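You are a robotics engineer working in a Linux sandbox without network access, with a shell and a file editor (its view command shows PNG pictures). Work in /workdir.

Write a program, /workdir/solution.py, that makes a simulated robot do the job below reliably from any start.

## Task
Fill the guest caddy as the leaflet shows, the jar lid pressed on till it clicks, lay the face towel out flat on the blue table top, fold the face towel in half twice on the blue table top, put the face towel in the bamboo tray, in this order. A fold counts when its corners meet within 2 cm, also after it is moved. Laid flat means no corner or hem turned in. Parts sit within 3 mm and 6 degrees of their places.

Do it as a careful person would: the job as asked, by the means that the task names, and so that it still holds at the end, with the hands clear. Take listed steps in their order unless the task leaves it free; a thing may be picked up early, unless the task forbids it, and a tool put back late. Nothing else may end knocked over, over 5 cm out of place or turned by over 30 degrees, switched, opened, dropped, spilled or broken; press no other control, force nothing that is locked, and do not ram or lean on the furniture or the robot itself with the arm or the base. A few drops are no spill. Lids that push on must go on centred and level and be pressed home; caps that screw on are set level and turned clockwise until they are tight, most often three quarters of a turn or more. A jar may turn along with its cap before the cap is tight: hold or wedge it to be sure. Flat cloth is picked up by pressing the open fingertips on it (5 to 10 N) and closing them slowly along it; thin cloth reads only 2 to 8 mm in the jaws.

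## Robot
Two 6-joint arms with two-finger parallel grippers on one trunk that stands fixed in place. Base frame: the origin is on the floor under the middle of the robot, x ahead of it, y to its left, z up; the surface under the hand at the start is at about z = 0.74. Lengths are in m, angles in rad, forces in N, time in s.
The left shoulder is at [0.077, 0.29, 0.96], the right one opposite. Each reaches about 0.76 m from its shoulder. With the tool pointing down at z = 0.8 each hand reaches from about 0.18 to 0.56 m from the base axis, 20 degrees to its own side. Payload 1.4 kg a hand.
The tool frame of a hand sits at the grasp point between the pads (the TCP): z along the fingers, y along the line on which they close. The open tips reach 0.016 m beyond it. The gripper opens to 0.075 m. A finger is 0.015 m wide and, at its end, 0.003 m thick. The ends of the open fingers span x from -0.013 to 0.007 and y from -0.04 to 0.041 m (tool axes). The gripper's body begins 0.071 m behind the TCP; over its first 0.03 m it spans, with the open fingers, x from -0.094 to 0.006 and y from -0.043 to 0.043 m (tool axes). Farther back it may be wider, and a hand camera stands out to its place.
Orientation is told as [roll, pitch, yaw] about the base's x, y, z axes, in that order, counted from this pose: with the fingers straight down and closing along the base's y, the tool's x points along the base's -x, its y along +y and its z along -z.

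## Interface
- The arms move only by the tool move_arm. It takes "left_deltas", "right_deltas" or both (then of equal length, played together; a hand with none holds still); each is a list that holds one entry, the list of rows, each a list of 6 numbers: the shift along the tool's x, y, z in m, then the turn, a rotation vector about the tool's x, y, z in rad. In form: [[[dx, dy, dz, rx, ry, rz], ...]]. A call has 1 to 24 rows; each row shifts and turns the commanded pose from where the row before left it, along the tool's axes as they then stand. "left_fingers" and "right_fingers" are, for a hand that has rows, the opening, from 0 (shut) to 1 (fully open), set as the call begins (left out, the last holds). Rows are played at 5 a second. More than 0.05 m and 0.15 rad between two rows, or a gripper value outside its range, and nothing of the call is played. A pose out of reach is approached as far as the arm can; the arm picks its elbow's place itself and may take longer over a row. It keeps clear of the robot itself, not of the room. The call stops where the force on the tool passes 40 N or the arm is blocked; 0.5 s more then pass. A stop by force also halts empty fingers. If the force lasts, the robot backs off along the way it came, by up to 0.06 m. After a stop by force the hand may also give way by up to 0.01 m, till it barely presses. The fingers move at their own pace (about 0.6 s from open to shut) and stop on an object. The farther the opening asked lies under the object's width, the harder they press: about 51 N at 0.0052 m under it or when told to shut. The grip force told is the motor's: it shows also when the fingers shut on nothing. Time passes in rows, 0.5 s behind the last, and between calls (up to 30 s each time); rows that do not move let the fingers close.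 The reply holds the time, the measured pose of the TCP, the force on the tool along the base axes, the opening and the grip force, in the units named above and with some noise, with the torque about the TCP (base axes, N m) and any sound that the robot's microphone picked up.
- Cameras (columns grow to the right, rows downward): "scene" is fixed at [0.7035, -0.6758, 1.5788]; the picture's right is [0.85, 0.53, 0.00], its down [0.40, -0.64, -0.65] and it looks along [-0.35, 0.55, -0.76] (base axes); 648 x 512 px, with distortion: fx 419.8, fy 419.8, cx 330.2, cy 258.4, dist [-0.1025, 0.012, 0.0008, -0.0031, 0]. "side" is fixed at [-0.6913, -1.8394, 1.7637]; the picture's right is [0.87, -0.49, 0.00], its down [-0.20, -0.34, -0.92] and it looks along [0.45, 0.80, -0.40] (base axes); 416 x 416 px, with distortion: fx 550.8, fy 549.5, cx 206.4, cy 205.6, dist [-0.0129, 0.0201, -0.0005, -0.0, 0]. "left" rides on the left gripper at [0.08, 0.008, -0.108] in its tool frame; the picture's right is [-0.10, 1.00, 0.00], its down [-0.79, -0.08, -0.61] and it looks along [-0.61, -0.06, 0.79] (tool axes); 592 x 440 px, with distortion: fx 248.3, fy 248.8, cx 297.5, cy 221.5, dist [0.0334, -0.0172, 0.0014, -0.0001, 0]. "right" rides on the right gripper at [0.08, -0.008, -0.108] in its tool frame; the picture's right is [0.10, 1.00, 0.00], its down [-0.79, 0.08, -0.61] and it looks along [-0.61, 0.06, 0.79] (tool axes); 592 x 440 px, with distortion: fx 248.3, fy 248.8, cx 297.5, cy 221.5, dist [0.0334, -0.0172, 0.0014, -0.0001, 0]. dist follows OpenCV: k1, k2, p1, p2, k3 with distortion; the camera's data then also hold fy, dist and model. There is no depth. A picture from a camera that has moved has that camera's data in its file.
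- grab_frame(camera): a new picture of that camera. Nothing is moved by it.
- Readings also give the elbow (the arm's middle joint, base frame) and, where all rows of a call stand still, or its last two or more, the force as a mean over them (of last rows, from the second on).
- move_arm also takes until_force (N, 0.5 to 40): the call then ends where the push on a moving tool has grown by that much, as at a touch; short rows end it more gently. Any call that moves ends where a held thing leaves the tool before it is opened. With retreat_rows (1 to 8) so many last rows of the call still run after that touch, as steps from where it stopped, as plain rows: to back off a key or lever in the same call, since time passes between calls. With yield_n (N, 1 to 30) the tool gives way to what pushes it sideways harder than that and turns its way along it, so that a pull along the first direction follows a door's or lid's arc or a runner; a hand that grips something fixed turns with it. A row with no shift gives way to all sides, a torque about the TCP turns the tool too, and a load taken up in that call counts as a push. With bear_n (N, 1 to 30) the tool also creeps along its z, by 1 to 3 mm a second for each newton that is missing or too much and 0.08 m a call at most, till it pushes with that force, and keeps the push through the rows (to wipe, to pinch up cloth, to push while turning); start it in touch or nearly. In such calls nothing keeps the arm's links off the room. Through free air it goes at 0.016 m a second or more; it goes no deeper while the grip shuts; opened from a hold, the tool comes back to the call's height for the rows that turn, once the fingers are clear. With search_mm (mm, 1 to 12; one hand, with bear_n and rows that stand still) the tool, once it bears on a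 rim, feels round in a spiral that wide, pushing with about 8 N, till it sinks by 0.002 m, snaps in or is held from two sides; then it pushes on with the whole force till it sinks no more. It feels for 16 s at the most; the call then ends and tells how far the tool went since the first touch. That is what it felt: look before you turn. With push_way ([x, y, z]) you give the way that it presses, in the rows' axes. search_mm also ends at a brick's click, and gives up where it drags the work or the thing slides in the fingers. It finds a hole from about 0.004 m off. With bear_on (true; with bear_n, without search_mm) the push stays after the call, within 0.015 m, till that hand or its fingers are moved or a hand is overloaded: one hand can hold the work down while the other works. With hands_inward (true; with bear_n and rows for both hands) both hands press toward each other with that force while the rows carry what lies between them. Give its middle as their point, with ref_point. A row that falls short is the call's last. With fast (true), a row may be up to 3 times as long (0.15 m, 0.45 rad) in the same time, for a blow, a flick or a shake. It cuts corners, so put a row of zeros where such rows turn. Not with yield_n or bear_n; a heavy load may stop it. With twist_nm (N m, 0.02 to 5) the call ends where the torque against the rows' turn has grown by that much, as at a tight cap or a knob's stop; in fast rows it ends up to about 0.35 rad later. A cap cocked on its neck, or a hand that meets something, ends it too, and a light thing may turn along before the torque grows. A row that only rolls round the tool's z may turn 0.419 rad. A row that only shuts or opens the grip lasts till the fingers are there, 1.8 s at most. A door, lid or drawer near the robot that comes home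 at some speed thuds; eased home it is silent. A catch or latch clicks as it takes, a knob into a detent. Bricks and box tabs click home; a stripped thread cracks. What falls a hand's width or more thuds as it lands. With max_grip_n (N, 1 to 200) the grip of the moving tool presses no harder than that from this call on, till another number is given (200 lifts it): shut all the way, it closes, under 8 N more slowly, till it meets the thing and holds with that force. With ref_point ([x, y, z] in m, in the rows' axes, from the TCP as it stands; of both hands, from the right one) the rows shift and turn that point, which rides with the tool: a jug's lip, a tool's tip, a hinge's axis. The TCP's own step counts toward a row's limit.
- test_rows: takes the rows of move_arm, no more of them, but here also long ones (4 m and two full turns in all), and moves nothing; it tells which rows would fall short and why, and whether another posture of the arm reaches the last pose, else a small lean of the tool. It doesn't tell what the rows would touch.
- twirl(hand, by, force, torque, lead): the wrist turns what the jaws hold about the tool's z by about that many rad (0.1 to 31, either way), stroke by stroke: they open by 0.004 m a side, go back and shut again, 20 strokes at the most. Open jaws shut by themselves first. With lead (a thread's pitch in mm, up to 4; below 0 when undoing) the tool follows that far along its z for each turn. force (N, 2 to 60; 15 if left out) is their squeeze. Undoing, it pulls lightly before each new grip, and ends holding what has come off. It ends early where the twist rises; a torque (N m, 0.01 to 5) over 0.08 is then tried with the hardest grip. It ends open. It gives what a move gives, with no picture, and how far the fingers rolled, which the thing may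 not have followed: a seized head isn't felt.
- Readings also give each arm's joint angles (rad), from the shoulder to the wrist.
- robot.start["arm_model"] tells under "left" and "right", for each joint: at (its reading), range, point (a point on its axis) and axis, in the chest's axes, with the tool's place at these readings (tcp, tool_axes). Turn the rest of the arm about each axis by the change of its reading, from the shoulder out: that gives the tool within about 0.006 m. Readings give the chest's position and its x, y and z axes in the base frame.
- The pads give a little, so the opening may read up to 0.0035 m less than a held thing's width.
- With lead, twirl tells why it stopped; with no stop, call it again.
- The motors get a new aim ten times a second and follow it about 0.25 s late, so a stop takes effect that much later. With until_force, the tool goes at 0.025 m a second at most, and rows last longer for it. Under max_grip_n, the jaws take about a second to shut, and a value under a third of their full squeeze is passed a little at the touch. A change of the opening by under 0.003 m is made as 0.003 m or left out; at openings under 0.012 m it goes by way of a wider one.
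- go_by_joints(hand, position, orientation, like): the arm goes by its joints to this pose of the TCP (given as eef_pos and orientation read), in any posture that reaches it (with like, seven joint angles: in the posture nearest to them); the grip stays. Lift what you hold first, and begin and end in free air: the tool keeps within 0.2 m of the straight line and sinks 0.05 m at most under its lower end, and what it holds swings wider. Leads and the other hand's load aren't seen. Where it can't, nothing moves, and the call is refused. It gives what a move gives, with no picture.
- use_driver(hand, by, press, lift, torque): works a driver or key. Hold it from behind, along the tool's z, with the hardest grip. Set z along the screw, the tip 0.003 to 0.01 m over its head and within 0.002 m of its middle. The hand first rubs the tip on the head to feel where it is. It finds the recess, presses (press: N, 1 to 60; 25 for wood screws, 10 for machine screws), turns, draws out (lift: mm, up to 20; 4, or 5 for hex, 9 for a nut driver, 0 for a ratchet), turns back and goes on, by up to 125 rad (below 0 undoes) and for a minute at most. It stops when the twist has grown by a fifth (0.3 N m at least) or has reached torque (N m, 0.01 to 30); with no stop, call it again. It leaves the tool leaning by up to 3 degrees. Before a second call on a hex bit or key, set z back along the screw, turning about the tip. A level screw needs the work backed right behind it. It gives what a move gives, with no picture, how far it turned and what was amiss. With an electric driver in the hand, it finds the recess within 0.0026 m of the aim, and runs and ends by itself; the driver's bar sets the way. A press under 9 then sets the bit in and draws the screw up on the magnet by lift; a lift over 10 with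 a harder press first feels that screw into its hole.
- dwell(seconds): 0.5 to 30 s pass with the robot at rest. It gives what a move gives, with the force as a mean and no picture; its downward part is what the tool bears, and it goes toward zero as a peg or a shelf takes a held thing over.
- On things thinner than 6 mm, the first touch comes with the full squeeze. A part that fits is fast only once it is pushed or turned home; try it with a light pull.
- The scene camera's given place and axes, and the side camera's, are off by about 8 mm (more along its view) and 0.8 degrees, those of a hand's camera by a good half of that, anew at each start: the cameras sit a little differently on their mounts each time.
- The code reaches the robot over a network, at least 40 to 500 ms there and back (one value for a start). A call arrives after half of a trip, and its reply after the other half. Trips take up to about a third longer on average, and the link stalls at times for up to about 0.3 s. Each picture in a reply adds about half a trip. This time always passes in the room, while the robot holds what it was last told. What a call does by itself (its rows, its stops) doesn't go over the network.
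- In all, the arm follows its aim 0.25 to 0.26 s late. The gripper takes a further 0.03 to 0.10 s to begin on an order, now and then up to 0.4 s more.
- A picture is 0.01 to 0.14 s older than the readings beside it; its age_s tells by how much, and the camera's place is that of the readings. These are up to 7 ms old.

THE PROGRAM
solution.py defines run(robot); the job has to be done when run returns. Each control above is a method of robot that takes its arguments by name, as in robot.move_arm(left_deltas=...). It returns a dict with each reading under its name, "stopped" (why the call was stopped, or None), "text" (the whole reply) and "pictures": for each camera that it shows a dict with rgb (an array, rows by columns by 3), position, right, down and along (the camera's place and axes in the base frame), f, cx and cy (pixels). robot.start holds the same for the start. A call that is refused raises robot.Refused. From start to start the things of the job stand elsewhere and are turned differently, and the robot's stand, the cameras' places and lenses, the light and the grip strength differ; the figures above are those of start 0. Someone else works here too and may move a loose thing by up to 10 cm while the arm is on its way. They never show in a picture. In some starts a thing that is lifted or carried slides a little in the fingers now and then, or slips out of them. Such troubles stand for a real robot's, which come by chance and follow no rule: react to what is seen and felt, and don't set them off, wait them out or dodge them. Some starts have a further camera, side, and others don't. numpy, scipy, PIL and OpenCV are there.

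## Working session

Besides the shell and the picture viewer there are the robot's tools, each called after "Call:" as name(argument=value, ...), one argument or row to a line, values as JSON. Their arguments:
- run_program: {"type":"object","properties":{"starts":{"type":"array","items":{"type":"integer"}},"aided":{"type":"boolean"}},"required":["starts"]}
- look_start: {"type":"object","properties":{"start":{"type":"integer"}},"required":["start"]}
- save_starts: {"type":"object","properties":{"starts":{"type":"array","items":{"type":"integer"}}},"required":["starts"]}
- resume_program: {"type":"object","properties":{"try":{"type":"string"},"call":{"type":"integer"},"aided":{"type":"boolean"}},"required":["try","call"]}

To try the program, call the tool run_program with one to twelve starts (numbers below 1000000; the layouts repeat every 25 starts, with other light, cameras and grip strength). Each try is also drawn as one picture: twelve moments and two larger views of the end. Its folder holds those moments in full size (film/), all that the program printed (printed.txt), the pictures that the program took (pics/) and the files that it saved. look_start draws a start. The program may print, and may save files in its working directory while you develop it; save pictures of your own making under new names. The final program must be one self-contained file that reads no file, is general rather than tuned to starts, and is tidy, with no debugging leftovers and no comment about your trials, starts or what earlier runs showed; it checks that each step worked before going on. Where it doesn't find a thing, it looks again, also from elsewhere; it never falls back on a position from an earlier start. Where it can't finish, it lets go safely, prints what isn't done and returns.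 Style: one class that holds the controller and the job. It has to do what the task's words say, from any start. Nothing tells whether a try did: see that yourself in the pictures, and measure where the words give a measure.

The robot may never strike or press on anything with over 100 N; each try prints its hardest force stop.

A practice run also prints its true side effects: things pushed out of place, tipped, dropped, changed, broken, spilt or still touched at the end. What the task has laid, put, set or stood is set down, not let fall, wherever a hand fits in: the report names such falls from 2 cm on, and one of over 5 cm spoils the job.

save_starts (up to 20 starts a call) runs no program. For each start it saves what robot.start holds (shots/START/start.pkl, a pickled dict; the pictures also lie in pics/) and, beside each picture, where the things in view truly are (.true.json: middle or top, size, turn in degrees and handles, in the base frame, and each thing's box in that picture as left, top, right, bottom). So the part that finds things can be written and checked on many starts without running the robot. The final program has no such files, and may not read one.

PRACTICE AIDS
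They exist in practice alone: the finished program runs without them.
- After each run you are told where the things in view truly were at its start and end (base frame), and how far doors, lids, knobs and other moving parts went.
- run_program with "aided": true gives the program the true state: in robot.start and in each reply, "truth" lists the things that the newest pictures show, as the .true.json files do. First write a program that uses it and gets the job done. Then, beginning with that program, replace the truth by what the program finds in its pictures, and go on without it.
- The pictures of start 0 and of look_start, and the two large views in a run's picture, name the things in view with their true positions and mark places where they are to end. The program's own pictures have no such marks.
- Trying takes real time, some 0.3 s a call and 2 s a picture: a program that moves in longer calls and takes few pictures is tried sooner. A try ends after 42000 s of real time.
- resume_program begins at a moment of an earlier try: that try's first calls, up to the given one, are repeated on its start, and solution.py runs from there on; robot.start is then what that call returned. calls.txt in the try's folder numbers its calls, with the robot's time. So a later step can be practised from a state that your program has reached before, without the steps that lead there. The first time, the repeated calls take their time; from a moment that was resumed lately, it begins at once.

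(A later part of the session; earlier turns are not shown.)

View /workdir/runs/008_start6/film.png

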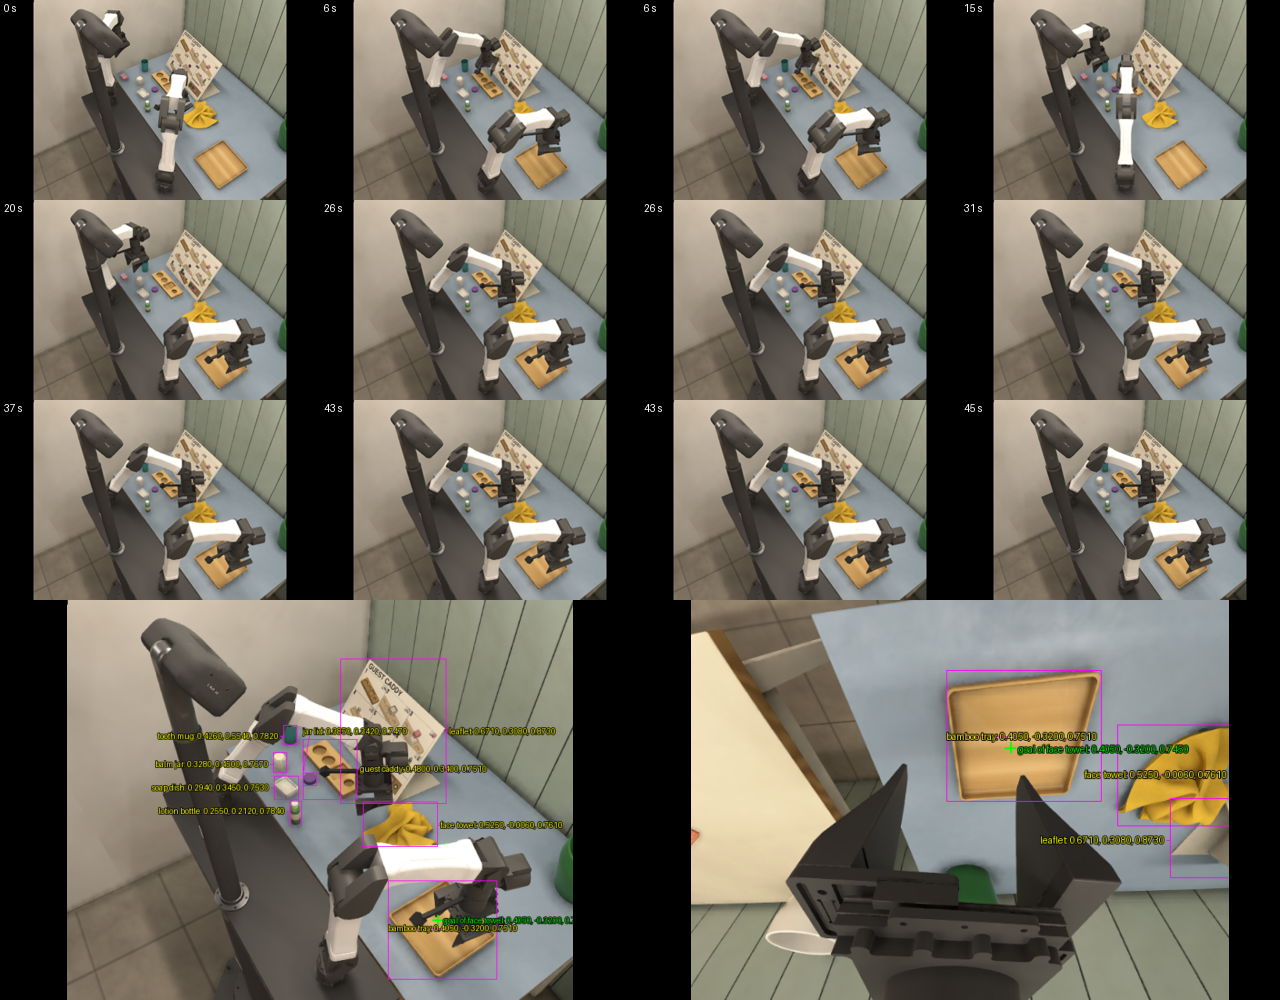

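```bash
cd /workdir
cat > src/70_towel.py <<'EOF'

    # ------------------------------------------------------------------------ handling cloth

    def see_towel(self, points=None):
        """The towel's whole outline, from as many places as that takes."""
        points = self.cloth.points[::20] if points is None else points
        views, cloth = [], None
        for hand in ("right", "left") * 3:
            middle = points.mean(0)
            wider = np.column_stack([points + 0.02 * unit(points - middle),
                                     np.full(len(points), TABLE)])
            pose = next(filter(None, (
                self.vantage(hand, share * wider + (1 - share) * at(middle, TABLE), least=0.3)
                for share in (1.0, 0.7, 0.3))), None)
            if pose is None:
                continue
            self.park(OTHER[hand])
            self.travel({hand: pose}, OPENING)
            views.append(self.look(hand))
            cloth = cloth_outline(views)
            if cloth is None:
                points = self.towel_place()
            elif cloth.seen.mean() > 0.985:
                break
            else:
                points = cloth.points[~cloth.seen][::5]
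        if cloth is None:
            raise Trouble("cannot find the towel")
        self.cloth = cloth
        return cloth

    def towel_place(self):
        """Corners of the freest square for the flat towel: near left, near right, far right and
        far left."""
        solids, best = self.solids()[2:], (-np.inf, None)
        square = TOWEL / 2 * np.array([[-1, 1], [-1, -1], [1, -1], [1, 1]])
        shoulders = np.array([self.arms[hand].points[0, :2] for hand in HANDS + HANDS[::-1]])
        front = max(self.table_front, 0.185)
        for x, y, yaw in product(front + np.arange(0.155, 0.22, 0.005), np.arange(-0.3, 0.15, 0.01),
                                 (0.0, -0.1, 0.1, -0.2, 0.2)):
            corners = square @ yawed(yaw)[:2, :2].T + [x, y]
            far = norm(corners - shoulders).max()
            value = min(corners[:, 0].min() - front, 0.025) - 0.4 * max(far - 0.56, 0.0) \
                - 0.01 * far - 0.02 * abs(yaw)
            if value > best[0]:
                hem = resampled(np.column_stack([corners, np.full(4, CLOTH)]), 0.02)[0]
                value -= 0.5 * np.maximum(0.035 - gaps(hem, solids), 0.0).sum()
                best = max(best, (value, corners), key=lambda option: option[0])
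        return best[1]

    def spot(self, hand, xy, yaw, z=CLOTH):
        """The fingers' ends at a place, the hand as upright as it can be there; or None."""
        facing = self.bearing(hand, xy)
        yaw = facing + wrap(yaw - facing)
        for pitch in sorted(PITCHES, key=abs):
            if self.room(hand, tip_at(xy, z, tool_axes(yaw, pitch)), PINCH, 0.04,
                         self.solids()) > 0.006:
                return Record(tip=at(xy, z), yaw=yaw, pitch=pitch,
                              cost=abs(pitch) + 0.1 * abs(yaw - facing))
        return None

    def plan_pinches(self, corners, twists):
        """Where and how each hand takes a corner and where it lets go of it; or None.

        corners gives each hand a corner as it lies and as it is to lie, and whether it turns over
        on the way; twists are the hand's yaws from the way into the cloth, the best first.
        """
        options = {}
        for hand, (corner, goal, mirror) in corners.items():
            options[hand] = []
            for (rank, twist), half in product(enumerate(twists), (0.0, np.pi)):
                take, put = (self.spot(hand, end.xy + INSET * end.inward,
                                       heading(end.inward) + half + way * SIDE[hand] * twist + back)
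                             for end, way, back in ((corner, 1, 0.0), (goal, mirror, (mirror < 0) * np.pi)))
                if take and put and abs(put.yaw - take.yaw) < 2.6:
                    options[hand].append(Record(take=take, put=put,
                                                cost=0.4 * rank + take.cost + put.cost))
        for choice in sorted(product(*options.values()), key=lambda c: sum(o.cost for o in c)):
            plan = dict(zip(options, choice))
            if len(plan) == 1 or all(
                    self.apart({hand: spot_pose(getattr(plan[hand], end)) for hand in HANDS}, PINCH)
                    > 0.0 for end in ("take", "put")):
                return plan
        return None

    def pinch(self, spots):
        """Presses the open fingers on the cloth and shuts them; tells if all hands hold it."""
        poses = {hand: spot_pose(spot) for hand, spot in spots.items()}
        self.travel({hand: raised(pose, 0.05) for hand, pose in poses.items()}, PINCH)
        for hand in spots:
            self.look(hand)
        self.move({hand: [pose] for hand, pose in poses.items()}, step=0.012, press=6.0, rest=1)
        self.grip(dict.fromkeys(spots, 0.0), max_grip_n=50.0)
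        self.move({hand: [raised(pose, 0.015)] for hand, pose in poses.items()}, step=0.01)
        return self.holds_cloth(spots)

    def holds_cloth(self, hands):
        return all(self.reading[hand + "_opening"] > 0.0012 for hand in hands)

    def aloft(self, hand, tips, yaws, pitches):
        """Poses with the fingers' ends at the tips, leaning where the arm needs it."""
        def pose(i, lean):
            across = turned_left(unit(tips[i, :2] - self.arms[hand].points[0, :2]))
            return tip_at(tips[i], tips[i, 2],
                          rot(-lean * at(across, 0.0)) @ tool_axes(yaws[i], pitches[i]))

        leans = np.array([next((lean for lean in sorted(np.arange(-0.6, 1.5, 0.1), key=abs)
                                if self.room(hand, pose(i, lean), 0.0, 0.0, self.fixed) > 0.005), 0.0)
                          for i in range(len(tips))])
        slope = 0.1 * np.abs(np.arange(len(tips))[:, None] - np.arange(len(tips)))
        leans = np.maximum((leans - slope).max(1), 0.0) + np.minimum((leans + slope).min(1), 0.0)
        return [pose(i, lean) for i, lean in enumerate(leans)]

    def carry(self, lines, turns, step=0.02):
        """Takes the fingers' ends along lines of as many points, in step with each other, while
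        each hand turns from the attitude of one spot to that of another."""
        run = np.cumsum([0.0, *np.max([norm(np.diff(line, axis=0)) for line in lines.values()], 0)])
        where = np.linspace(0.0, run[-1], int(run[-1] / step) + 2)[1:]
        share, paths = where / run[-1], {}
        for hand, line in lines.items():
            first, last = turns[hand]
            tips = np.column_stack([np.interp(where, run, values) for values in np.transpose(line)])
            paths[hand] = self.aloft(hand, tips, first.yaw + share * (last.yaw - first.yaw),
                                     first.pitch + share * (last.pitch - first.pitch))
        return self.move(paths, step=0.04)

    def tip(self, hand):
        p, axes = self.pose(hand)
        return p + axes @ TIP
EOF
python - <<'EOF'
import re
p='/workdir/src/00_head.py'; s=open(p).read()
s=s.replace('SIDE = {"left": 1.0, "right": -1.0}\n','SIDE = {"left": 1.0, "right": -1.0}\nOTHER = {"left": "right", "right": "left"}\n'); open(p,'w').write(s)
p='/workdir/src/35_cloth.py'; s=open(p).read()
s=s.replace('PLAN = np','PINCH = 0.045           # opening of the fingers as they come down on cloth\nINSET = 0.016           # how far inside a corner they come down\nPLAN = np',1); open(p,'w').write(s)
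p='/workdir/src/37_body.py'; s=open(p).read()
s+='''

def spot_pose(spot):
    return tip_at(spot.tip, spot.tip[2], tool_axes(spot.yaw, spot.pitch))
'''; open(p,'w').write(s)
p='/workdir/src/50_core.py'; s=open(p).read()
s=s.replace('self.table_front = self.leaflet = self.heap = None','self.table_front = self.leaflet = self.cloth = self.heap = None'); open(p,'w').write(s)
EOF
cat > dev/t_tp.py <<'EOF'
from t_plan import *
def corners_of(sq):
    m=sq.mean(0); return [Record(xy=c,inward=unit(m-c)) for c in sq]
if __name__=='__main__':
  for s in [1,2,3,5,7,8,9,12,14,15,17,18,19,20,21,22]:
    J,T=true_job(s)
    for n in SEATS: J.things[n]=J.seat(n)
    t0=time.time(); sq=J.towel_place(); t1=time.time()-t0
    C=corners_of(sq); out=[]
    for i,h in enumerate(HANDS+HANDS[::-1]):
        o=''
        for tw in (0,.785,1.57,2.36,3.14,-2.36,-1.57,-.785):
            sp=J.spot(h,C[i].xy+INSET*C[i].inward,heading(C[i].inward)+SIDE[h]*tw)
            o+=' .' if sp is None else '%2d'%round(sp.pitch*10)
        out.append(o)
    print('%2d'%s,J.things['caddy'].p[:2]+[.1,-.31],sq.mean(0),'%.1f'%heading(sq[3]-sq[0]),' |'.join(out),'%.1f %.1fs'%(t1,time.time()-t0))
EOF
python dev/t_tp.py
```

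```text
 1 [ 0.63 -0.12] [ 0.43 -0.13] 0.0  0 0 0 . . . 0 0 | 0 0 0 0 . .-2 0 | . 0 2 2 2 0 . . | . . 4 6 . . . . 0.2 1.4s
 2 [ 0.63 -0.02] [ 0.43 -0.03] 0.0  0 0 0-4 . . 0 0 | 0 0 0 0 . . 0 0 |-2 3 3 3 3 0 . . |-2 . 3 3 4 . . . 0.1 1.2s
 3 [0.53 0.03] [0.36 0.01] 0.0 -4-4-4-4 . . . 0 |-4-4 .-4 . . . 0 | 0 0 0 0 0 0 . . | . . . 6 . . . . 0.5 1.7s
 5 [ 0.68 -0.02] [ 0.48 -0.03] 0.0  0 0 0-2 . . 0 0 | 0 0 0 0 . . 0 0 |-4 . 4 4 6 . . . | . . . 6 . . . . 0.1 1.5s
 7 [ 0.58 -0.17] [ 0.38 -0.18] 0.0 -2-2-2 . . . 4 0 |-2-2-2 0 . . . 0 | . 0 0 0 0 0 . . | . . 4 4 . . . . 0.3 1.5s
 8 [ 0.58 -0.12] [ 0.38 -0.13] 0.0 -2-2-2 . . . 4 0 |-2-2-2 0 . . . 0 | . 0 0 0 0 0 . . | . 4 3 3 . . . . 0.1 1.2s
 9 [ 0.58 -0.02] [ 0.38 -0.03] 0.0 -2-2-2 . . . 4 0 |-2-2-2-2 . . 4 0 |-2 0 0 2 0 0 . . | 0 0 2 2 2 . . . 0.1 0.9s
12 [0.58 0.03] [0.38 0.  ] 0.0 -2-2-2-4 . . 4 0 |-2-2-2-4 . . 4 0 | 0 0 2 2 0 0 . . | 0 0 3 2 2 2 . . 0.1 0.9s
14 [ 0.63 -0.17] [ 0.43 -0.18] 0.0  0 0 0 . . . 0 0 | 0 0 0 0-2 . . 0 | . 0 2 2 2 0 . . | . . . 7 . . . . 0.3 1.4s
15 [0.53 0.03] [0.36 0.  ] 0.0 -4-4-4-4 . . . 0 |-4-4 . . . . . 0 | 0 0 0 0 0 0 . . | 0 0 0 2 3 2 . . 0.1 1.0s
17 [ 0.53 -0.07] [ 0.36 -0.1 ] 0.0 -4-4-4 . . . 7 0 |-4-4 . 0 . . . 0 | . 0 0 0 0 0 . . |-2 2 . 4 3 . . . 0.1 1.1s
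18 [ 0.53 -0.12] [ 0.36 -0.13] 0.0 -4-4-4 . . . 7 0 |-4-4-4 0 . . . 0 | . 0 0 0 0 0 . . |-2 3 . 3 4 . . . 0.1 1.3s
19 [ 0.68 -0.17] [ 0.48 -0.18] 0.0  0 0 0 . . . 0 0 | 0 0 0 0-4 . . 0 | . . 4 4 4 . . . | . . . . . . . . 0.3 1.8s
20 [ 0.53 -0.02] [ 0.36 -0.03] 0.0 -4-4-4 . . . 7 0 |-4-4-4-2 . . . 0 | 0 0 0 0 0 0 . . | . . . 2 4 . . . 0.4 1.5s
21 [0.63 0.03] [0.43 0.  ] 0.0  0 0 0-2 . . 0 0 | 0 0 0-2 . . 0 0 | 0 4 3 3 3-2 . . | 0 . 3 3 3 . . . 0.1 1.1s
22 [ 0.68 -0.12] [ 0.48 -0.13] 0.0  0 0 0 . . . 0 0 | 0 0 0 0 . .-4 0 | . . 4 4 4 . . . | . . . 7 . . . . 0.2 1.6s
```

```bash
cd /workdir && python - <<'EOF'
p='/workdir/src/70_towel.py'; s=open(p).read()
a=s.index('    def plan_pinches'); b=s.index('    def pinch(self')
s=s[:a]+'''    def pair(self, options, *stages):
        """The cheapest of each hand's options that keep the arms apart at all stages; or None."""
        for choice in sorted(product(*options.values()), key=lambda c: sum(o.cost for o in c)):
            plan = dict(zip(options, choice))
            if len(plan) == 1 or all(
                    self.apart({hand: spot_pose(getattr(plan[hand], stage)) for hand in HANDS},
                               PINCH) > 0.0 for stage in stages):
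                return plan
        return None

    def corner_spot(self, hand, corner, twist):
        return self.spot(hand, corner.xy + INSET * corner.inward,
                         heading(corner.inward) + SIDE[hand] * twist)

    def plan_lay(self, corners, goals, twists=TWISTS):
        """How the hands take their corners and lay them down alike at the goals; or None."""
        options = {hand: [] for hand in corners}
        for hand, (twist, cost) in product(corners, twists.items()):
            take, put = (self.corner_spot(hand, end[hand], twist) for end in (corners, goals))
            if take and put:
                options[hand].append(Record(take=take, put=put, cost=cost + take.cost + put.cost))
        return self.pair(options, "take", "put")

'''+s[b:]
s=s.replace("0.4 * max(far - 0.56, 0.0)","0.4 * max(far - 0.62, 0.0)")
open(p,'w').write(s)
p='/workdir/src/35_cloth.py'; s=open(p).read()
s=s.replace('PLAN = np','''# Turns of a hand from the way that leads into a corner, each with its cost.
TWISTS = {0.0: 0.0, np.pi: 0.0, 0.8: 0.3, -0.8: 0.3, 2.35: 0.3, -2.35: 0.3, 1.57: 0.5, -1.57: 0.5}
PLAN = np''',1)
s+='''

def corners_of(points):
    """The corners of a rectangle, each with the way that halves its angle."""
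    inward = unit(unit(np.roll(points, 1, 0) - points) + unit(np.roll(points, -1, 0) - points))
    return [Record(xy=xy, inward=way) for xy, way in zip(points, inward)]
'''
open(p,'w').write(s)
EOF
cat > dev/xw.py <<'EOF'

def tw(J, tag, cams=('scene',)):
    for c in cams: J.robot.grab_frame(camera=c)
    t = J.robot.thing('face towel')
    if t is None: return log(tag, 'no truth')
    c = np.array(t['own_corners'])
    log(tag, 'open', t['lies_open'], 'top', t['top_z'], (c * 1000).round().astype(int).tolist(), 'sides', mm(norm(c - np.roll(c, -1, 0))), 'jaws', [J.reading[h + '_opening'] for h in HANDS])
    return c
def seen(J, tag, points=None):
    cl = J.see_towel(points); q = quadrangle(cl); tw(J, tag)
    log('   seen', round(cl.seen.mean(), 2), 'area', round(cl.area, 4), q and (mm(q.corners), 'sides', mm(q.sides), 'missing', mm(q.missing), 'misfit', mm(q.misfit)))
    return cl, q
def ordered(q):
    c = q.corners; return np.roll(c, -int(np.argmin(c[:, 0] - c[:, 1])), 0)
def lay(J, corners, sep=0.25, release=0, twists=TWISTS):
    sq = J.towel_place(); G = corners_of(sq); goals = dict(zip(HANDS, G))
    plan = J.plan_lay(corners, goals, twists)
    if plan is None: log('NO PLAN'); return
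    log('LAY sep', sep, 'release', release, {h: (round(o.take.yaw, 2), o.take.pitch, round(o.put.yaw, 2), o.put.pitch) for h, o in plan.items()}, sq.mean(0))
    if not J.pinch({h: o.take for h, o in plan.items()}):
        log('MISSED', [J.reading[h + '_opening'] for h in HANDS]); J.grip(dict.fromkeys(HANDS, PINCH)); J.move({h: [raised(J.pose(h), 0.1)] for h in HANDS}); return
    tw(J, 'pinched')
    ahead = unit(sq[3] - sq[0]); left = turned_left(ahead); mid = (plan['left'].put.tip + plan['right'].put.tip)[:2] / 2
    def pt(h, d, z): return at(mid + d * ahead + SIDE[h] * sep / 2 * left, z)
    top = {h: Record(yaw=J.bearing(h, pt(h, 0.3, 0)) * 0.5 + 0.5 * plan[h].put.yaw, pitch=0.0) for h in HANDS}
    def first(h):
        t = J.tip(h); return [t, t + 0.04 * UP, at((t + pt(h, 0.15, 0)) / 2, 0.95), pt(h, 0.2, 1.06), pt(h, 0.31, 1.06)]
    if J.carry({h: first(h) for h in HANDS}, {h: (plan[h].take, top[h]) for h in HANDS}): return
    J.robot.dwell(seconds=1.5); tw(J, 'hang'); log('   sep', mm(J.tip('left') - J.tip('right')), J.force('left'), J.force('right'))
    if J.carry({h: [J.tip(h), pt(h, 0.30, 1.04), pt(h, 0.27, 1.02), pt(h, 0.04, 0.785), pt(h, 0.0, CLOTH + 0.012)] for h in HANDS}, {h: (top[h], plan[h].put) for h in HANDS}, 0.015): return
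    tw(J, 'laid')
    def pose(h, out, z):
        o = plan[h].put; return tip_at(pt(h, 0, 0)[:2] - out * goals[h].inward, z, tool_axes(o.yaw, o.pitch))
    if release == 0:
        J.grip(dict.fromkeys(HANDS, 0.03)); J.move({h: [pose(h, 0.005, CLOTH + 0.06)] for h in HANDS}, step=0.015)
    if release == 1:
        J.move({h: [pose(h, 0.005, CLOTH)] for h in HANDS}, step=0.01, press=3.0)
        J.grip(dict.fromkeys(HANDS, PINCH)); J.move({h: [pose(h, 0.008, CLOTH + 0.06)] for h in HANDS}, step=0.015)
    if release == 2:
        J.move({h: [pose(h, 0.02, CLOTH + 0.008)] for h in HANDS}, step=0.01)
        J.move({h: [pose(h, 0.04, CLOTH + 0.012), pose(h, 0.04, CLOTH + 0.06)] for h in HANDS}, step=0.007, fingers=dict.fromkeys(HANDS, 0.02))
    for h in HANDS: J.look(h)
    return seen(J, 'FLAT', sq)
EOF
cat > dev/x6.py <<'EOF'
def main(robot):
    J = GuestCaddyJob(robot)
    J.find(['caddy', 'tray'], HANDS); views = None
    for n in SEATS:
        t = true_of(J, n)
        if t: J.things[n] = Record(p=t[0], axes=yawed(t[1]))
    k = int(abs(robot.start['left_wrist_force'][0]) * 10 + abs(robot.start['right_wrist_force'][2]) * 10 + robot.start['left_eef_pos'][0] * 1e4) % 3
    cl, q = seen(J, 'start', J.towel_place() + [0.04, 0])
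    hem = hems(cl)[0]; log('doubt', hem.doubt)
    res = lay(J, dict(zip(HANDS, hem.ends)), 0.25, k)
    for i, (sep, tws) in enumerate([(0.265, {0.0: 0}), (0.25, {0.8: 0}), (0.265, {-0.8: 0, 1.57: .5})]):
        cl = res[0] if res else seen(J, 'again', J.towel_place())[0]
        hs = [h for h in hems(cl) if h.doubt < 2]
        if not hs: log('no hem'); break
        hem = min(hs, key=lambda h: h.ends[0].xy[0] + h.ends[1].xy[0])
        res = lay(J, dict(zip(HANDS, hem.ends)), sep, (k + i + 1) % 3, tws)
    J.park(*HANDS); tw(J, 'end')
run = tapped(main)
EOF
cat > dev/t_lay.py <<'EOF'
# kinematic dry run of the lay
import sys; sys.argv=[sys.argv[0],'1']+sys.argv[1:]
from sim import *
def mm(v): return np.round(np.asarray(v) * 1000, 1).tolist()
exec(open('/workdir/dev/xw.py').read())
tw=lambda *a,**k:0; seen=lambda *a,**k:0
Kin.dwell=lambda s,**k:0
for s in map(int,sys.argv[2:]):
    J,T=true_job(s); J.robot=Kin(J); J.look=lambda h:0; J.holds_cloth=lambda h:True
    for n in SEATS: J.things[n]=J.seat(n)
    J.park(*HANDS); c=np.array(T['face towel']['own_corners'])[:,:2]; m=np.array(T['face towel']['centre'][:2])
    t0=time.time()
    try: lay(J,{h:Record(xy=c[i],inward=unit(m-c[i])) for h,i in zip(HANDS,(3,2))},0.25,2)
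    except Trouble as e: print('TROUBLE',e)
    print(s,c[3],c[2],J.robot.rows,'%.1fs'%(time.time()-t0))
EOF
python dev/t_lay.py 1 3 5 6 7 9 14 15 18 19 20 22 2>&1 | grep -v '   sep'
```

```text
LAY sep 0.25 release 2 {'left': (-0.59, 0.45, -0.79, 0.0), 'right': (1.92, 0.0, 0.79, 0.0)} [ 0.43 -0.13]
1 [ 0.39 -0.12] [ 0.55 -0.3 ] 112 5.7s
LAY sep 0.25 release 2 {'left': (-1.84, 0.0, -2.36, 0.7), 'right': (2.21, 0.0, 0.79, 0.0)} [ 0.36 -0.3 ]
3 [0.25 0.05] [ 0.45 -0.08] 122 7.7s
LAY sep 0.25 release 2 {'left': (-0.53, 0.3, -0.79, 0.0), 'right': (0.39, 0.6, -0.78, 0.0)} [ 0.48 -0.03]
5 [0.49 0.02] [ 0.65 -0.15] 108 6.2s
LAY sep 0.25 release 2 {'left': (-0.49, 0.0, -0.79, -0.2), 'right': (1.3, 0.45, -0.01, -0.2)} [ 0.38 -0.01]
6 [0.41 0.06] [ 0.58 -0.1 ] 110 4.8s
LAY sep 0.25 release 2 {'left': (-0.8, 0.45, -0.79, -0.2), 'right': (1.66, 0.0, 0.79, -0.2)} [ 0.38 -0.18]
7 [ 0.34 -0.16] [ 0.45 -0.37] 115 6.2s
LAY sep 0.25 release 2 {'left': (-0.49, 0.15, -0.79, -0.2), 'right': (1.17, 0.3, -0.01, -0.2)} [ 0.38 -0.03]
9 [ 0.41 -0.01] [ 0.58 -0.17] 111 5.1s
LAY sep 0.25 release 2 {'left': (-0.66, 0.6, -0.79, 0.0), 'right': (1.88, 0.0, 0.79, 0.0)} [ 0.43 -0.18]
14 [ 0.44 -0.16] [ 0.58 -0.34] 115 6.8s
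LAY sep 0.25 release 2 {'left': (-1.08, 0.0, -1.59, 0.0), 'right': (1.42, 0.0, -0.01, -0.4)} [0.36 0.  ]
15 [0.28 0.04] [ 0.48 -0.08] 106 4.0s
LAY sep 0.25 release 2 {'left': (-1.22, 0.15, -1.59, 0.0), 'right': (1.29, 0.0, -0.01, -0.4)} [ 0.36 -0.13]
18 [ 0.37 -0.09] [ 0.55 -0.24] 109 5.2s
NO PLAN
19 [ 0.42 -0.23] [ 0.63 -0.35] 10 1.9s
LAY sep 0.25 release 2 {'left': (-1.13, -0.2, -1.59, 0.0), 'right': (1.36, 0.0, -0.01, -0.4)} [ 0.36 -0.03]
20 [ 0.21 -0.07] [ 0.41 -0.2 ] 109 4.7s
LAY sep 0.25 release 2 {'left': (-0.4, 0.3, -0.79, 0.0), 'right': (2.04, 0.0, 0.79, 0.0)} [ 0.48 -0.13]
22 [ 0.38 -0.11] [ 0.56 -0.26] 119 6.6s
```

```bash
cd /workdir && python - <<'EOF'
p='/workdir/src/70_towel.py'; s=open(p).read()
s=s.replace('''                hem = resampled(np.column_stack([corners, np.full(4, CLOTH)]), 0.02)[0]
                value -= 0.5 * np.maximum(0.035 - gaps(hem, solids), 0.0).sum()
''','''                cloth = sheet @ yawed(yaw).T + [x, y, CLOTH]
                value -= 0.5 * np.maximum(0.035 - gaps(cloth, solids), 0.0).sum()
''').replace('''        shoulders = np''','''        sheet = block(square[1:3, 0], square[2:, 1], (0.0, 0.0), 0.03)
        shoulders = np''')
open(p,'w').write(s)
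EOF
python dev/t_lay.py 3 && dev/build.sh dev/spy.py dev/xw.py dev/x6.py
```

```text
LAY sep 0.25 release 2 {'left': (-1.07, 0.0, -1.59, 0.0), 'right': (1.41, 0.0, -0.01, -0.4)} [ 0.36 -0.02]
   sep [0.9, 253.9, -0.1] [-0.2 -0.5  0.2] [-0.2  0.  -0.3]
3 [0.25 0.05] [ 0.45 -0.08] 106 5.0s
1651 solution.py
```

Call:
run_program(
  starts=[1,6,7,15,9,26],
  aided=true,
)

```text
start 1: the program ran to its end; ended at 148 s after 76 calls; force stops 0; side effects: none; picture: runs/012_start1/film.png
truly, at the start (base frame, m): tooth mug middle [0.414, 0.314, 0.782], turned -97.0 degrees; balm jar middle [0.301, 0.327, 0.767], turned -106.0 degrees; soap dish middle [0.385, 0.088, 0.753], turned -152.0 degrees; lotion bottle middle [0.445, 0.168, 0.784], turned -90.0 degrees; guest soap middle [0.39, 0.394, 0.751], turned -112.0 degrees; jar lid middle [0.341, 0.194, 0.747], turned -49.0 degrees; face towel middle [0.511, -0.2, 0.762], its own corners [[0.58, -0.107, 0.743], [0.553, -0.245, 0.743], [0.546, -0.296, 0.744], [0.394, -0.121, 0.749]], 31% lying open; blue table top top [0.63, -0.12, 0.74], turned -90.0 degrees; bamboo tray top [0.455, -0.47, 0.745], turned -90.0 degrees; guest caddy middle [0.53, 0.19, 0.751], turned -90.0 degrees; bamboo tray middle [0.455, -0.47, 0.751], turned -90.0 degrees
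truly, at the end (base frame, m): tooth mug middle [0.414, 0.314, 0.782], turned -97.0 degrees; balm jar middle [0.301, 0.327, 0.767], turned -106.0 degrees; soap dish middle [0.385, 0.088, 0.753], turned -152.0 degrees; lotion bottle middle [0.445, 0.168, 0.784], turned -90.0 degrees; guest soap middle [0.39, 0.394, 0.751], turned -112.0 degrees; jar lid middle [0.341, 0.194, 0.747], turned -49.0 degrees; face towel middle [0.337, -0.183, 0.75], its own corners [[0.512, -0.162, 0.743], [0.332, -0.338, 0.743], [0.276, -0.28, 0.743], [0.284, 0.009, 0.748]], 62% lying open; blue table top top [0.63, -0.12, 0.74], turned -90.0 degrees; bamboo tray top [0.455, -0.47, 0.745], turned -90.0 degrees; bamboo tray middle [0.455, -0.47, 0.751], turned -90.0 degrees; guest caddy middle [0.53, 0.19, 0.751], turned -90.0 degrees

start 6: the program ran to its end; ended at 77 s after 43 calls; force stops 0; side effects: none; picture: runs/012_start6/film.png
truly, at the start (base frame, m): tooth mug middle [0.426, 0.554, 0.782], turned 162.0 degrees; balm jar middle [0.328, 0.45, 0.767], turned 18.0 degrees; soap dish middle [0.294, 0.345, 0.753], turned 9.0 degrees; lotion bottle middle [0.255, 0.212, 0.784], turned -48.0 degrees; guest soap middle [0.258, 0.562, 0.751], turned 3.0 degrees; jar lid middle [0.385, 0.342, 0.747], turned -173.0 degrees; face towel middle [0.525, -0.006, 0.761], its own corners [[0.555, 0.11, 0.743], [0.57, -0.038, 0.743], [0.578, -0.097, 0.748], [0.406, 0.057, 0.749]], 33% lying open; blue table top top [0.58, 0.03, 0.74], turned -90.0 degrees; bamboo tray top [0.405, -0.32, 0.745], turned -90.0 degrees; bamboo tray middle [0.405, -0.32, 0.751], turned -90.0 degrees; guest caddy middle [0.48, 0.34, 0.751], turned -90.0 degrees
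truly, at the end (base frame, m): tooth mug middle [0.426, 0.554, 0.782], turned 162.0 degrees; balm jar middle [0.328, 0.45, 0.767], turned 18.0 degrees; soap dish middle [0.294, 0.345, 0.753], turned 9.0 degrees; lotion bottle middle [0.255, 0.212, 0.784], turned -48.0 degrees; guest soap middle [0.258, 0.562, 0.751], turned 3.0 degrees; jar lid middle [0.385, 0.342, 0.747], turned -173.0 degrees; face towel middle [0.361, 0.018, 0.743], its own corners [[0.501, 0.176, 0.743], [0.509, -0.12, 0.743], [0.22, -0.131, 0.754], [0.21, 0.158, 0.743]], 99% lying open; blue table top top [0.58, 0.03, 0.74], turned -90.0 degrees; bamboo tray top [0.405, -0.32, 0.745], turned -90.0 degrees; bamboo tray middle [0.405, -0.32, 0.751], turned -90.0 degrees; guest caddy middle [0.48, 0.34, 0.751], turned -90.0 degrees
e "solution.py", line 1610, in lay
    if not J.pinch({h: o.take for h, o in plan.items()}):
           ~~~~~~~^^^^^^^^^^^^^^^^^^^^^^^^^^^^^^^^^^^^^^
  File "solution.py", line 1463, in pinch
    self.travel({hand: raised(pose, 0.05) for hand, pose in poses.items()}, PINCH)
    ~~~~~~~~~~~^^^^^^^^^^^^^^^^^^^^^^^^^^^^^^^^^^^^^^^^^^^^^^^^^^^^^^^^^^^^^^^^^^^
  File "solution.py", line 1562, in g
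    try: r = f(self, *a, **k)
             ~^^^^^^^^^^^^^^^
  File "solution.py", line 1139, in travel
    raise Trouble(stop)
<run_path>.Trouble: left hand out of reach, approached as far as the arm can

start 7: the program ran to its end; ended at 93 s after 53 calls; force stops 0; side effects: none; picture: runs/012_start7/film.png
truly, at the start (base frame, m): tooth mug middle [0.402, 0.377, 0.782], turned 29.0 degrees; balm jar middle [0.385, 0.21, 0.767], turned -111.0 degrees; soap dish middle [0.301, 0.107, 0.753], turned -19.0 degrees; lotion bottle middle [0.39, 0.053, 0.784], turned 155.0 degrees; guest soap middle [0.266, 0.241, 0.751], turned -28.0 degrees; jar lid middle [0.286, 0.332, 0.747], turned 150.0 degrees; face towel middle [0.444, -0.266, 0.759], its own corners [[0.523, -0.179, 0.743], [0.472, -0.318, 0.743], [0.454, -0.372, 0.747], [0.342, -0.162, 0.749]], 35% lying open; blue table top top [0.58, -0.17, 0.74], turned -90.0 degrees; bamboo tray top [0.405, -0.52, 0.745], turned -90.0 degrees; guest caddy middle [0.48, 0.14, 0.751], turned -90.0 degrees
truly, at the end (base frame, m): tooth mug middle [0.402, 0.377, 0.782], turned 29.0 degrees; balm jar middle [0.385, 0.21, 0.767], turned -111.0 degrees; soap dish middle [0.301, 0.107, 0.753], turned -19.0 degrees; lotion bottle middle [0.39, 0.053, 0.784], turned 155.0 degrees; guest soap middle [0.266, 0.241, 0.751], turned -28.0 degrees; jar lid middle [0.286, 0.332, 0.747], turned 150.0 degrees; face towel middle [0.303, -0.224, 0.75], its own corners [[0.465, -0.2, 0.743], [0.29, -0.415, 0.743], [0.37, -0.261, 0.743], [0.22, -0.034, 0.745]], 59% lying open; blue table top top [0.58, -0.17, 0.74], turned -90.0 degrees; bamboo tray top [0.405, -0.52, 0.745], turned -90.0 degrees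; bamboo tray middle [0.405, -0.52, 0.751], turned -90.0 degrees; guest caddy middle [0.48, 0.14, 0.751], turned -90.0 degrees

start 15: the program ran to its end; ended at 4 s after 3 calls; force stops 0; side effects: none; picture: runs/012_start15/film.png
truly, at the start (base frame, m): tooth mug middle [0.229, 0.432, 0.782], turned -3.0 degrees; balm jar middle [0.325, 0.409, 0.767], turned -77.0 degrees; soap dish middle [0.297, 0.264, 0.753], turned -113.0 degrees; lotion bottle middle [0.22, 0.306, 0.784], turned -90.0 degrees; guest soap middle [0.224, 0.524, 0.751], turned -160.0 degrees; jar lid middle [0.39, 0.57, 0.747], turned -75.0 degrees; face towel middle [0.419, 0.001, 0.76], its own corners [[0.451, 0.113, 0.743], [0.476, -0.032, 0.743], [0.484, -0.084, 0.749], [0.282, 0.04, 0.748]], 35% lying open; blue table top top [0.53, 0.03, 0.74], turned -90.0 degrees; bamboo tray top [0.355, -0.32, 0.745], turned -90.0 degrees; guest caddy middle [0.43, 0.34, 0.751], turned -90.0 degrees; bamboo tray middle [0.355, -0.32, 0.751], turned -90.0 degrees; leaflet middle [0.688, 0.348, 0.873], turned -107.0 degrees
truly, at the end (base frame, m): tooth mug middle [0.229, 0.432, 0.782], turned -3.0 degrees; balm jar middle [0.325, 0.409, 0.767], turned -77.0 degrees; soap dish middle [0.297, 0.264, 0.753], turned -113.0 degrees; lotion bottle middle [0.22, 0.306, 0.784], turned -90.0 degrees; guest soap middle [0.224, 0.524, 0.751], turned -160.0 degrees; jar lid middle [0.39, 0.57, 0.747], turned -75.0 degrees; face towel middle [0.419, 0.001, 0.76], its own corners [[0.451, 0.113, 0.743], [0.476, -0.032, 0.743], [0.484, -0.084, 0.749], [0.282, 0.04, 0.748]], 35% lying open; blue table top top [0.53, 0.03, 0.74], turned -90.0 degrees; bamboo tray top [0.355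, -0.32, 0.745], turned -90.0 degrees; guest caddy middle [0.43, 0.34, 0.751], turned -90.0 degrees; bamboo tray middle [0.355, -0.32, 0.751], turned -90.0 degrees; leaflet middle [0.688, 0.348, 0.873], turned -107.0 degrees
lf.leeway(paths, opening or self.reading[[*goals][0] + "_opening"]), paths))
                 ~~~~~~~~~~~^^^^^^^^^^^^^^^^^^^^^^^^^^^^^^^^^^^^^^^^^^^^^^^^^^^^^^^^^^
  File "solution.py", line 1106, in leeway
    routes = self.routes(paths, 0.02)
  File "solution.py", line 1018, in routes
    return {hand: self.route(hand, poses, counts) for hand, poses in paths.items()}
                  ~~~~~~~~~~^^^^^^^^^^^^^^^^^^^^^
  File "solution.py", line 1001, in route
    raise Trouble(f"the {hand} hand cannot reach {np.round(p, 3)}")
<run_path>.Trouble: the right hand cannot reach [ 0.39 -0.42  0.99]

start 9: the program ran to its end; ended at 164 s after 77 calls; force stops 0; side effects: none; picture: runs/012_start9/film.png
truly, at the start (base frame, m): tooth mug middle [0.336, 0.505, 0.782], turned 138.0 degrees; balm jar middle [0.281, 0.387, 0.767], turned -77.0 degrees; soap dish middle [0.347, 0.092, 0.753], turned -51.0 degrees; lotion bottle middle [0.371, 0.318, 0.784], turned 155.0 degrees; guest soap middle [0.344, 0.243, 0.751], turned 46.0 degrees; jar lid middle [0.382, 0.41, 0.747], turned -50.0 degrees; face towel middle [0.541, -0.078, 0.763], its own corners [[0.6, 0.02, 0.743], [0.583, -0.122, 0.743], [0.581, -0.174, 0.744], [0.414, -0.011, 0.749]], 33% lying open; blue table top top [0.58, -0.02, 0.74], turned -90.0 degrees; bamboo tray top [0.405, -0.37, 0.745], turned -90.0 degrees; guest caddy middle [0.48, 0.29, 0.751], turned -90.0 degrees; bamboo tray middle [0.405, -0.37, 0.751], turned -90.0 degrees
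truly, at the end (base frame, m): tooth mug middle [0.336, 0.505, 0.782], turned 138.0 degrees; balm jar middle [0.281, 0.387, 0.767], turned -77.0 degrees; soap dish middle [0.347, 0.092, 0.753], turned -51.0 degrees; lotion bottle middle [0.371, 0.318, 0.784], turned 155.0 degrees; guest soap middle [0.344, 0.243, 0.751], turned 46.0 degrees; jar lid middle [0.382, 0.41, 0.747], turned -50.0 degrees; face towel middle [0.366, -0.045, 0.746], its own corners [[0.47, 0.105, 0.743], [0.471, -0.19, 0.743], [0.228, -0.179, 0.765], [0.239, 0.104, 0.747]], 89% lying open; blue table top top [0.58, -0.02, 0.74], turned -90.0 degrees; bamboo tray top [0.405, -0.37, 0.745], turned -90.0 degrees; bamboo tray middle [0.405, -0.37, 0.751], turned -90.0 degrees; guest caddy middle [0.48, 0.29, 0.751], turned -90.0 degrees

start 26: the program ran to its end; ended at 34 s after 22 calls; force stops 0; side effects: gs towel is still touched; picture: runs/012_start26/film.png
truly, at the start (base frame, m): tooth mug middle [0.414, 0.314, 0.782], turned -97.0 degrees; balm jar middle [0.301, 0.327, 0.767], turned -106.0 degrees; soap dish middle [0.385, 0.088, 0.753], turned -152.0 degrees; lotion bottle middle [0.445, 0.168, 0.784], turned -90.0 degrees; guest soap middle [0.39, 0.394, 0.751], turned -112.0 degrees; jar lid middle [0.341, 0.194, 0.747], turned -49.0 degrees; face towel middle [0.511, -0.2, 0.762], its own corners [[0.58, -0.107, 0.743], [0.553, -0.245, 0.743], [0.546, -0.296, 0.744], [0.394, -0.121, 0.749]], 31% lying open; blue table top top [0.63, -0.12, 0.74], turned -90.0 degrees; bamboo tray top [0.455, -0.47, 0.745], turned -90.0 degrees; guest caddy middle [0.53, 0.19, 0.751], turned -90.0 degrees; bamboo tray middle [0.455, -0.47, 0.751], turned -90.0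 degrees
truly, at the end (base frame, m): tooth mug middle [0.414, 0.314, 0.782], turned -97.0 degrees; balm jar middle [0.301, 0.327, 0.767], turned -106.0 degrees; soap dish middle [0.385, 0.088, 0.753], turned -152.0 degrees; lotion bottle middle [0.445, 0.168, 0.784], turned -90.0 degrees; guest soap middle [0.39, 0.394, 0.751], turned -112.0 degrees; jar lid middle [0.341, 0.194, 0.747], turned -49.0 degrees; face towel middle [0.514, -0.199, 0.76], its own corners [[0.58, -0.107, 0.744], [0.562, -0.245, 0.744], [0.554, -0.302, 0.743], [0.382, -0.121, 0.743]], 34% lying open; blue table top top [0.63, -0.12, 0.74], turned -90.0 degrees; bamboo tray top [0.455, -0.47, 0.745], turned -90.0 degrees; bamboo tray middle [0.455, -0.47, 0.751], turned -90.0 degrees; guest caddy middle [0.53, 0.19, 0.751], turned -90.0 degrees; leaflet middle [0.778, 0.103, 0.873], turned -85.0 degrees
                                                         ~~~~~~^^^^^^^^^^^^^^^^^^^^^^^^^^^^^^^^^^^^^^^^^^^^^^
  File "solution.py", line 1025, in move
    routes, aims = self.routes(paths, step), {}
                   ~~~~~~~~~~~^^^^^^^^^^^^^
  File "solution.py", line 1018, in routes
    return {hand: self.route(hand, poses, counts) for hand, poses in paths.items()}
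                  ~~~~~~~~~~^^^^^^^^^^^^^^^^^^^^^
  File "solution.py", line 1001, in route
    raise Trouble(f"the {hand} hand cannot reach {np.round(p, 3)}")
<run_path>.Trouble: the left hand cannot reach [ 0.403 -0.138  0.877]
```

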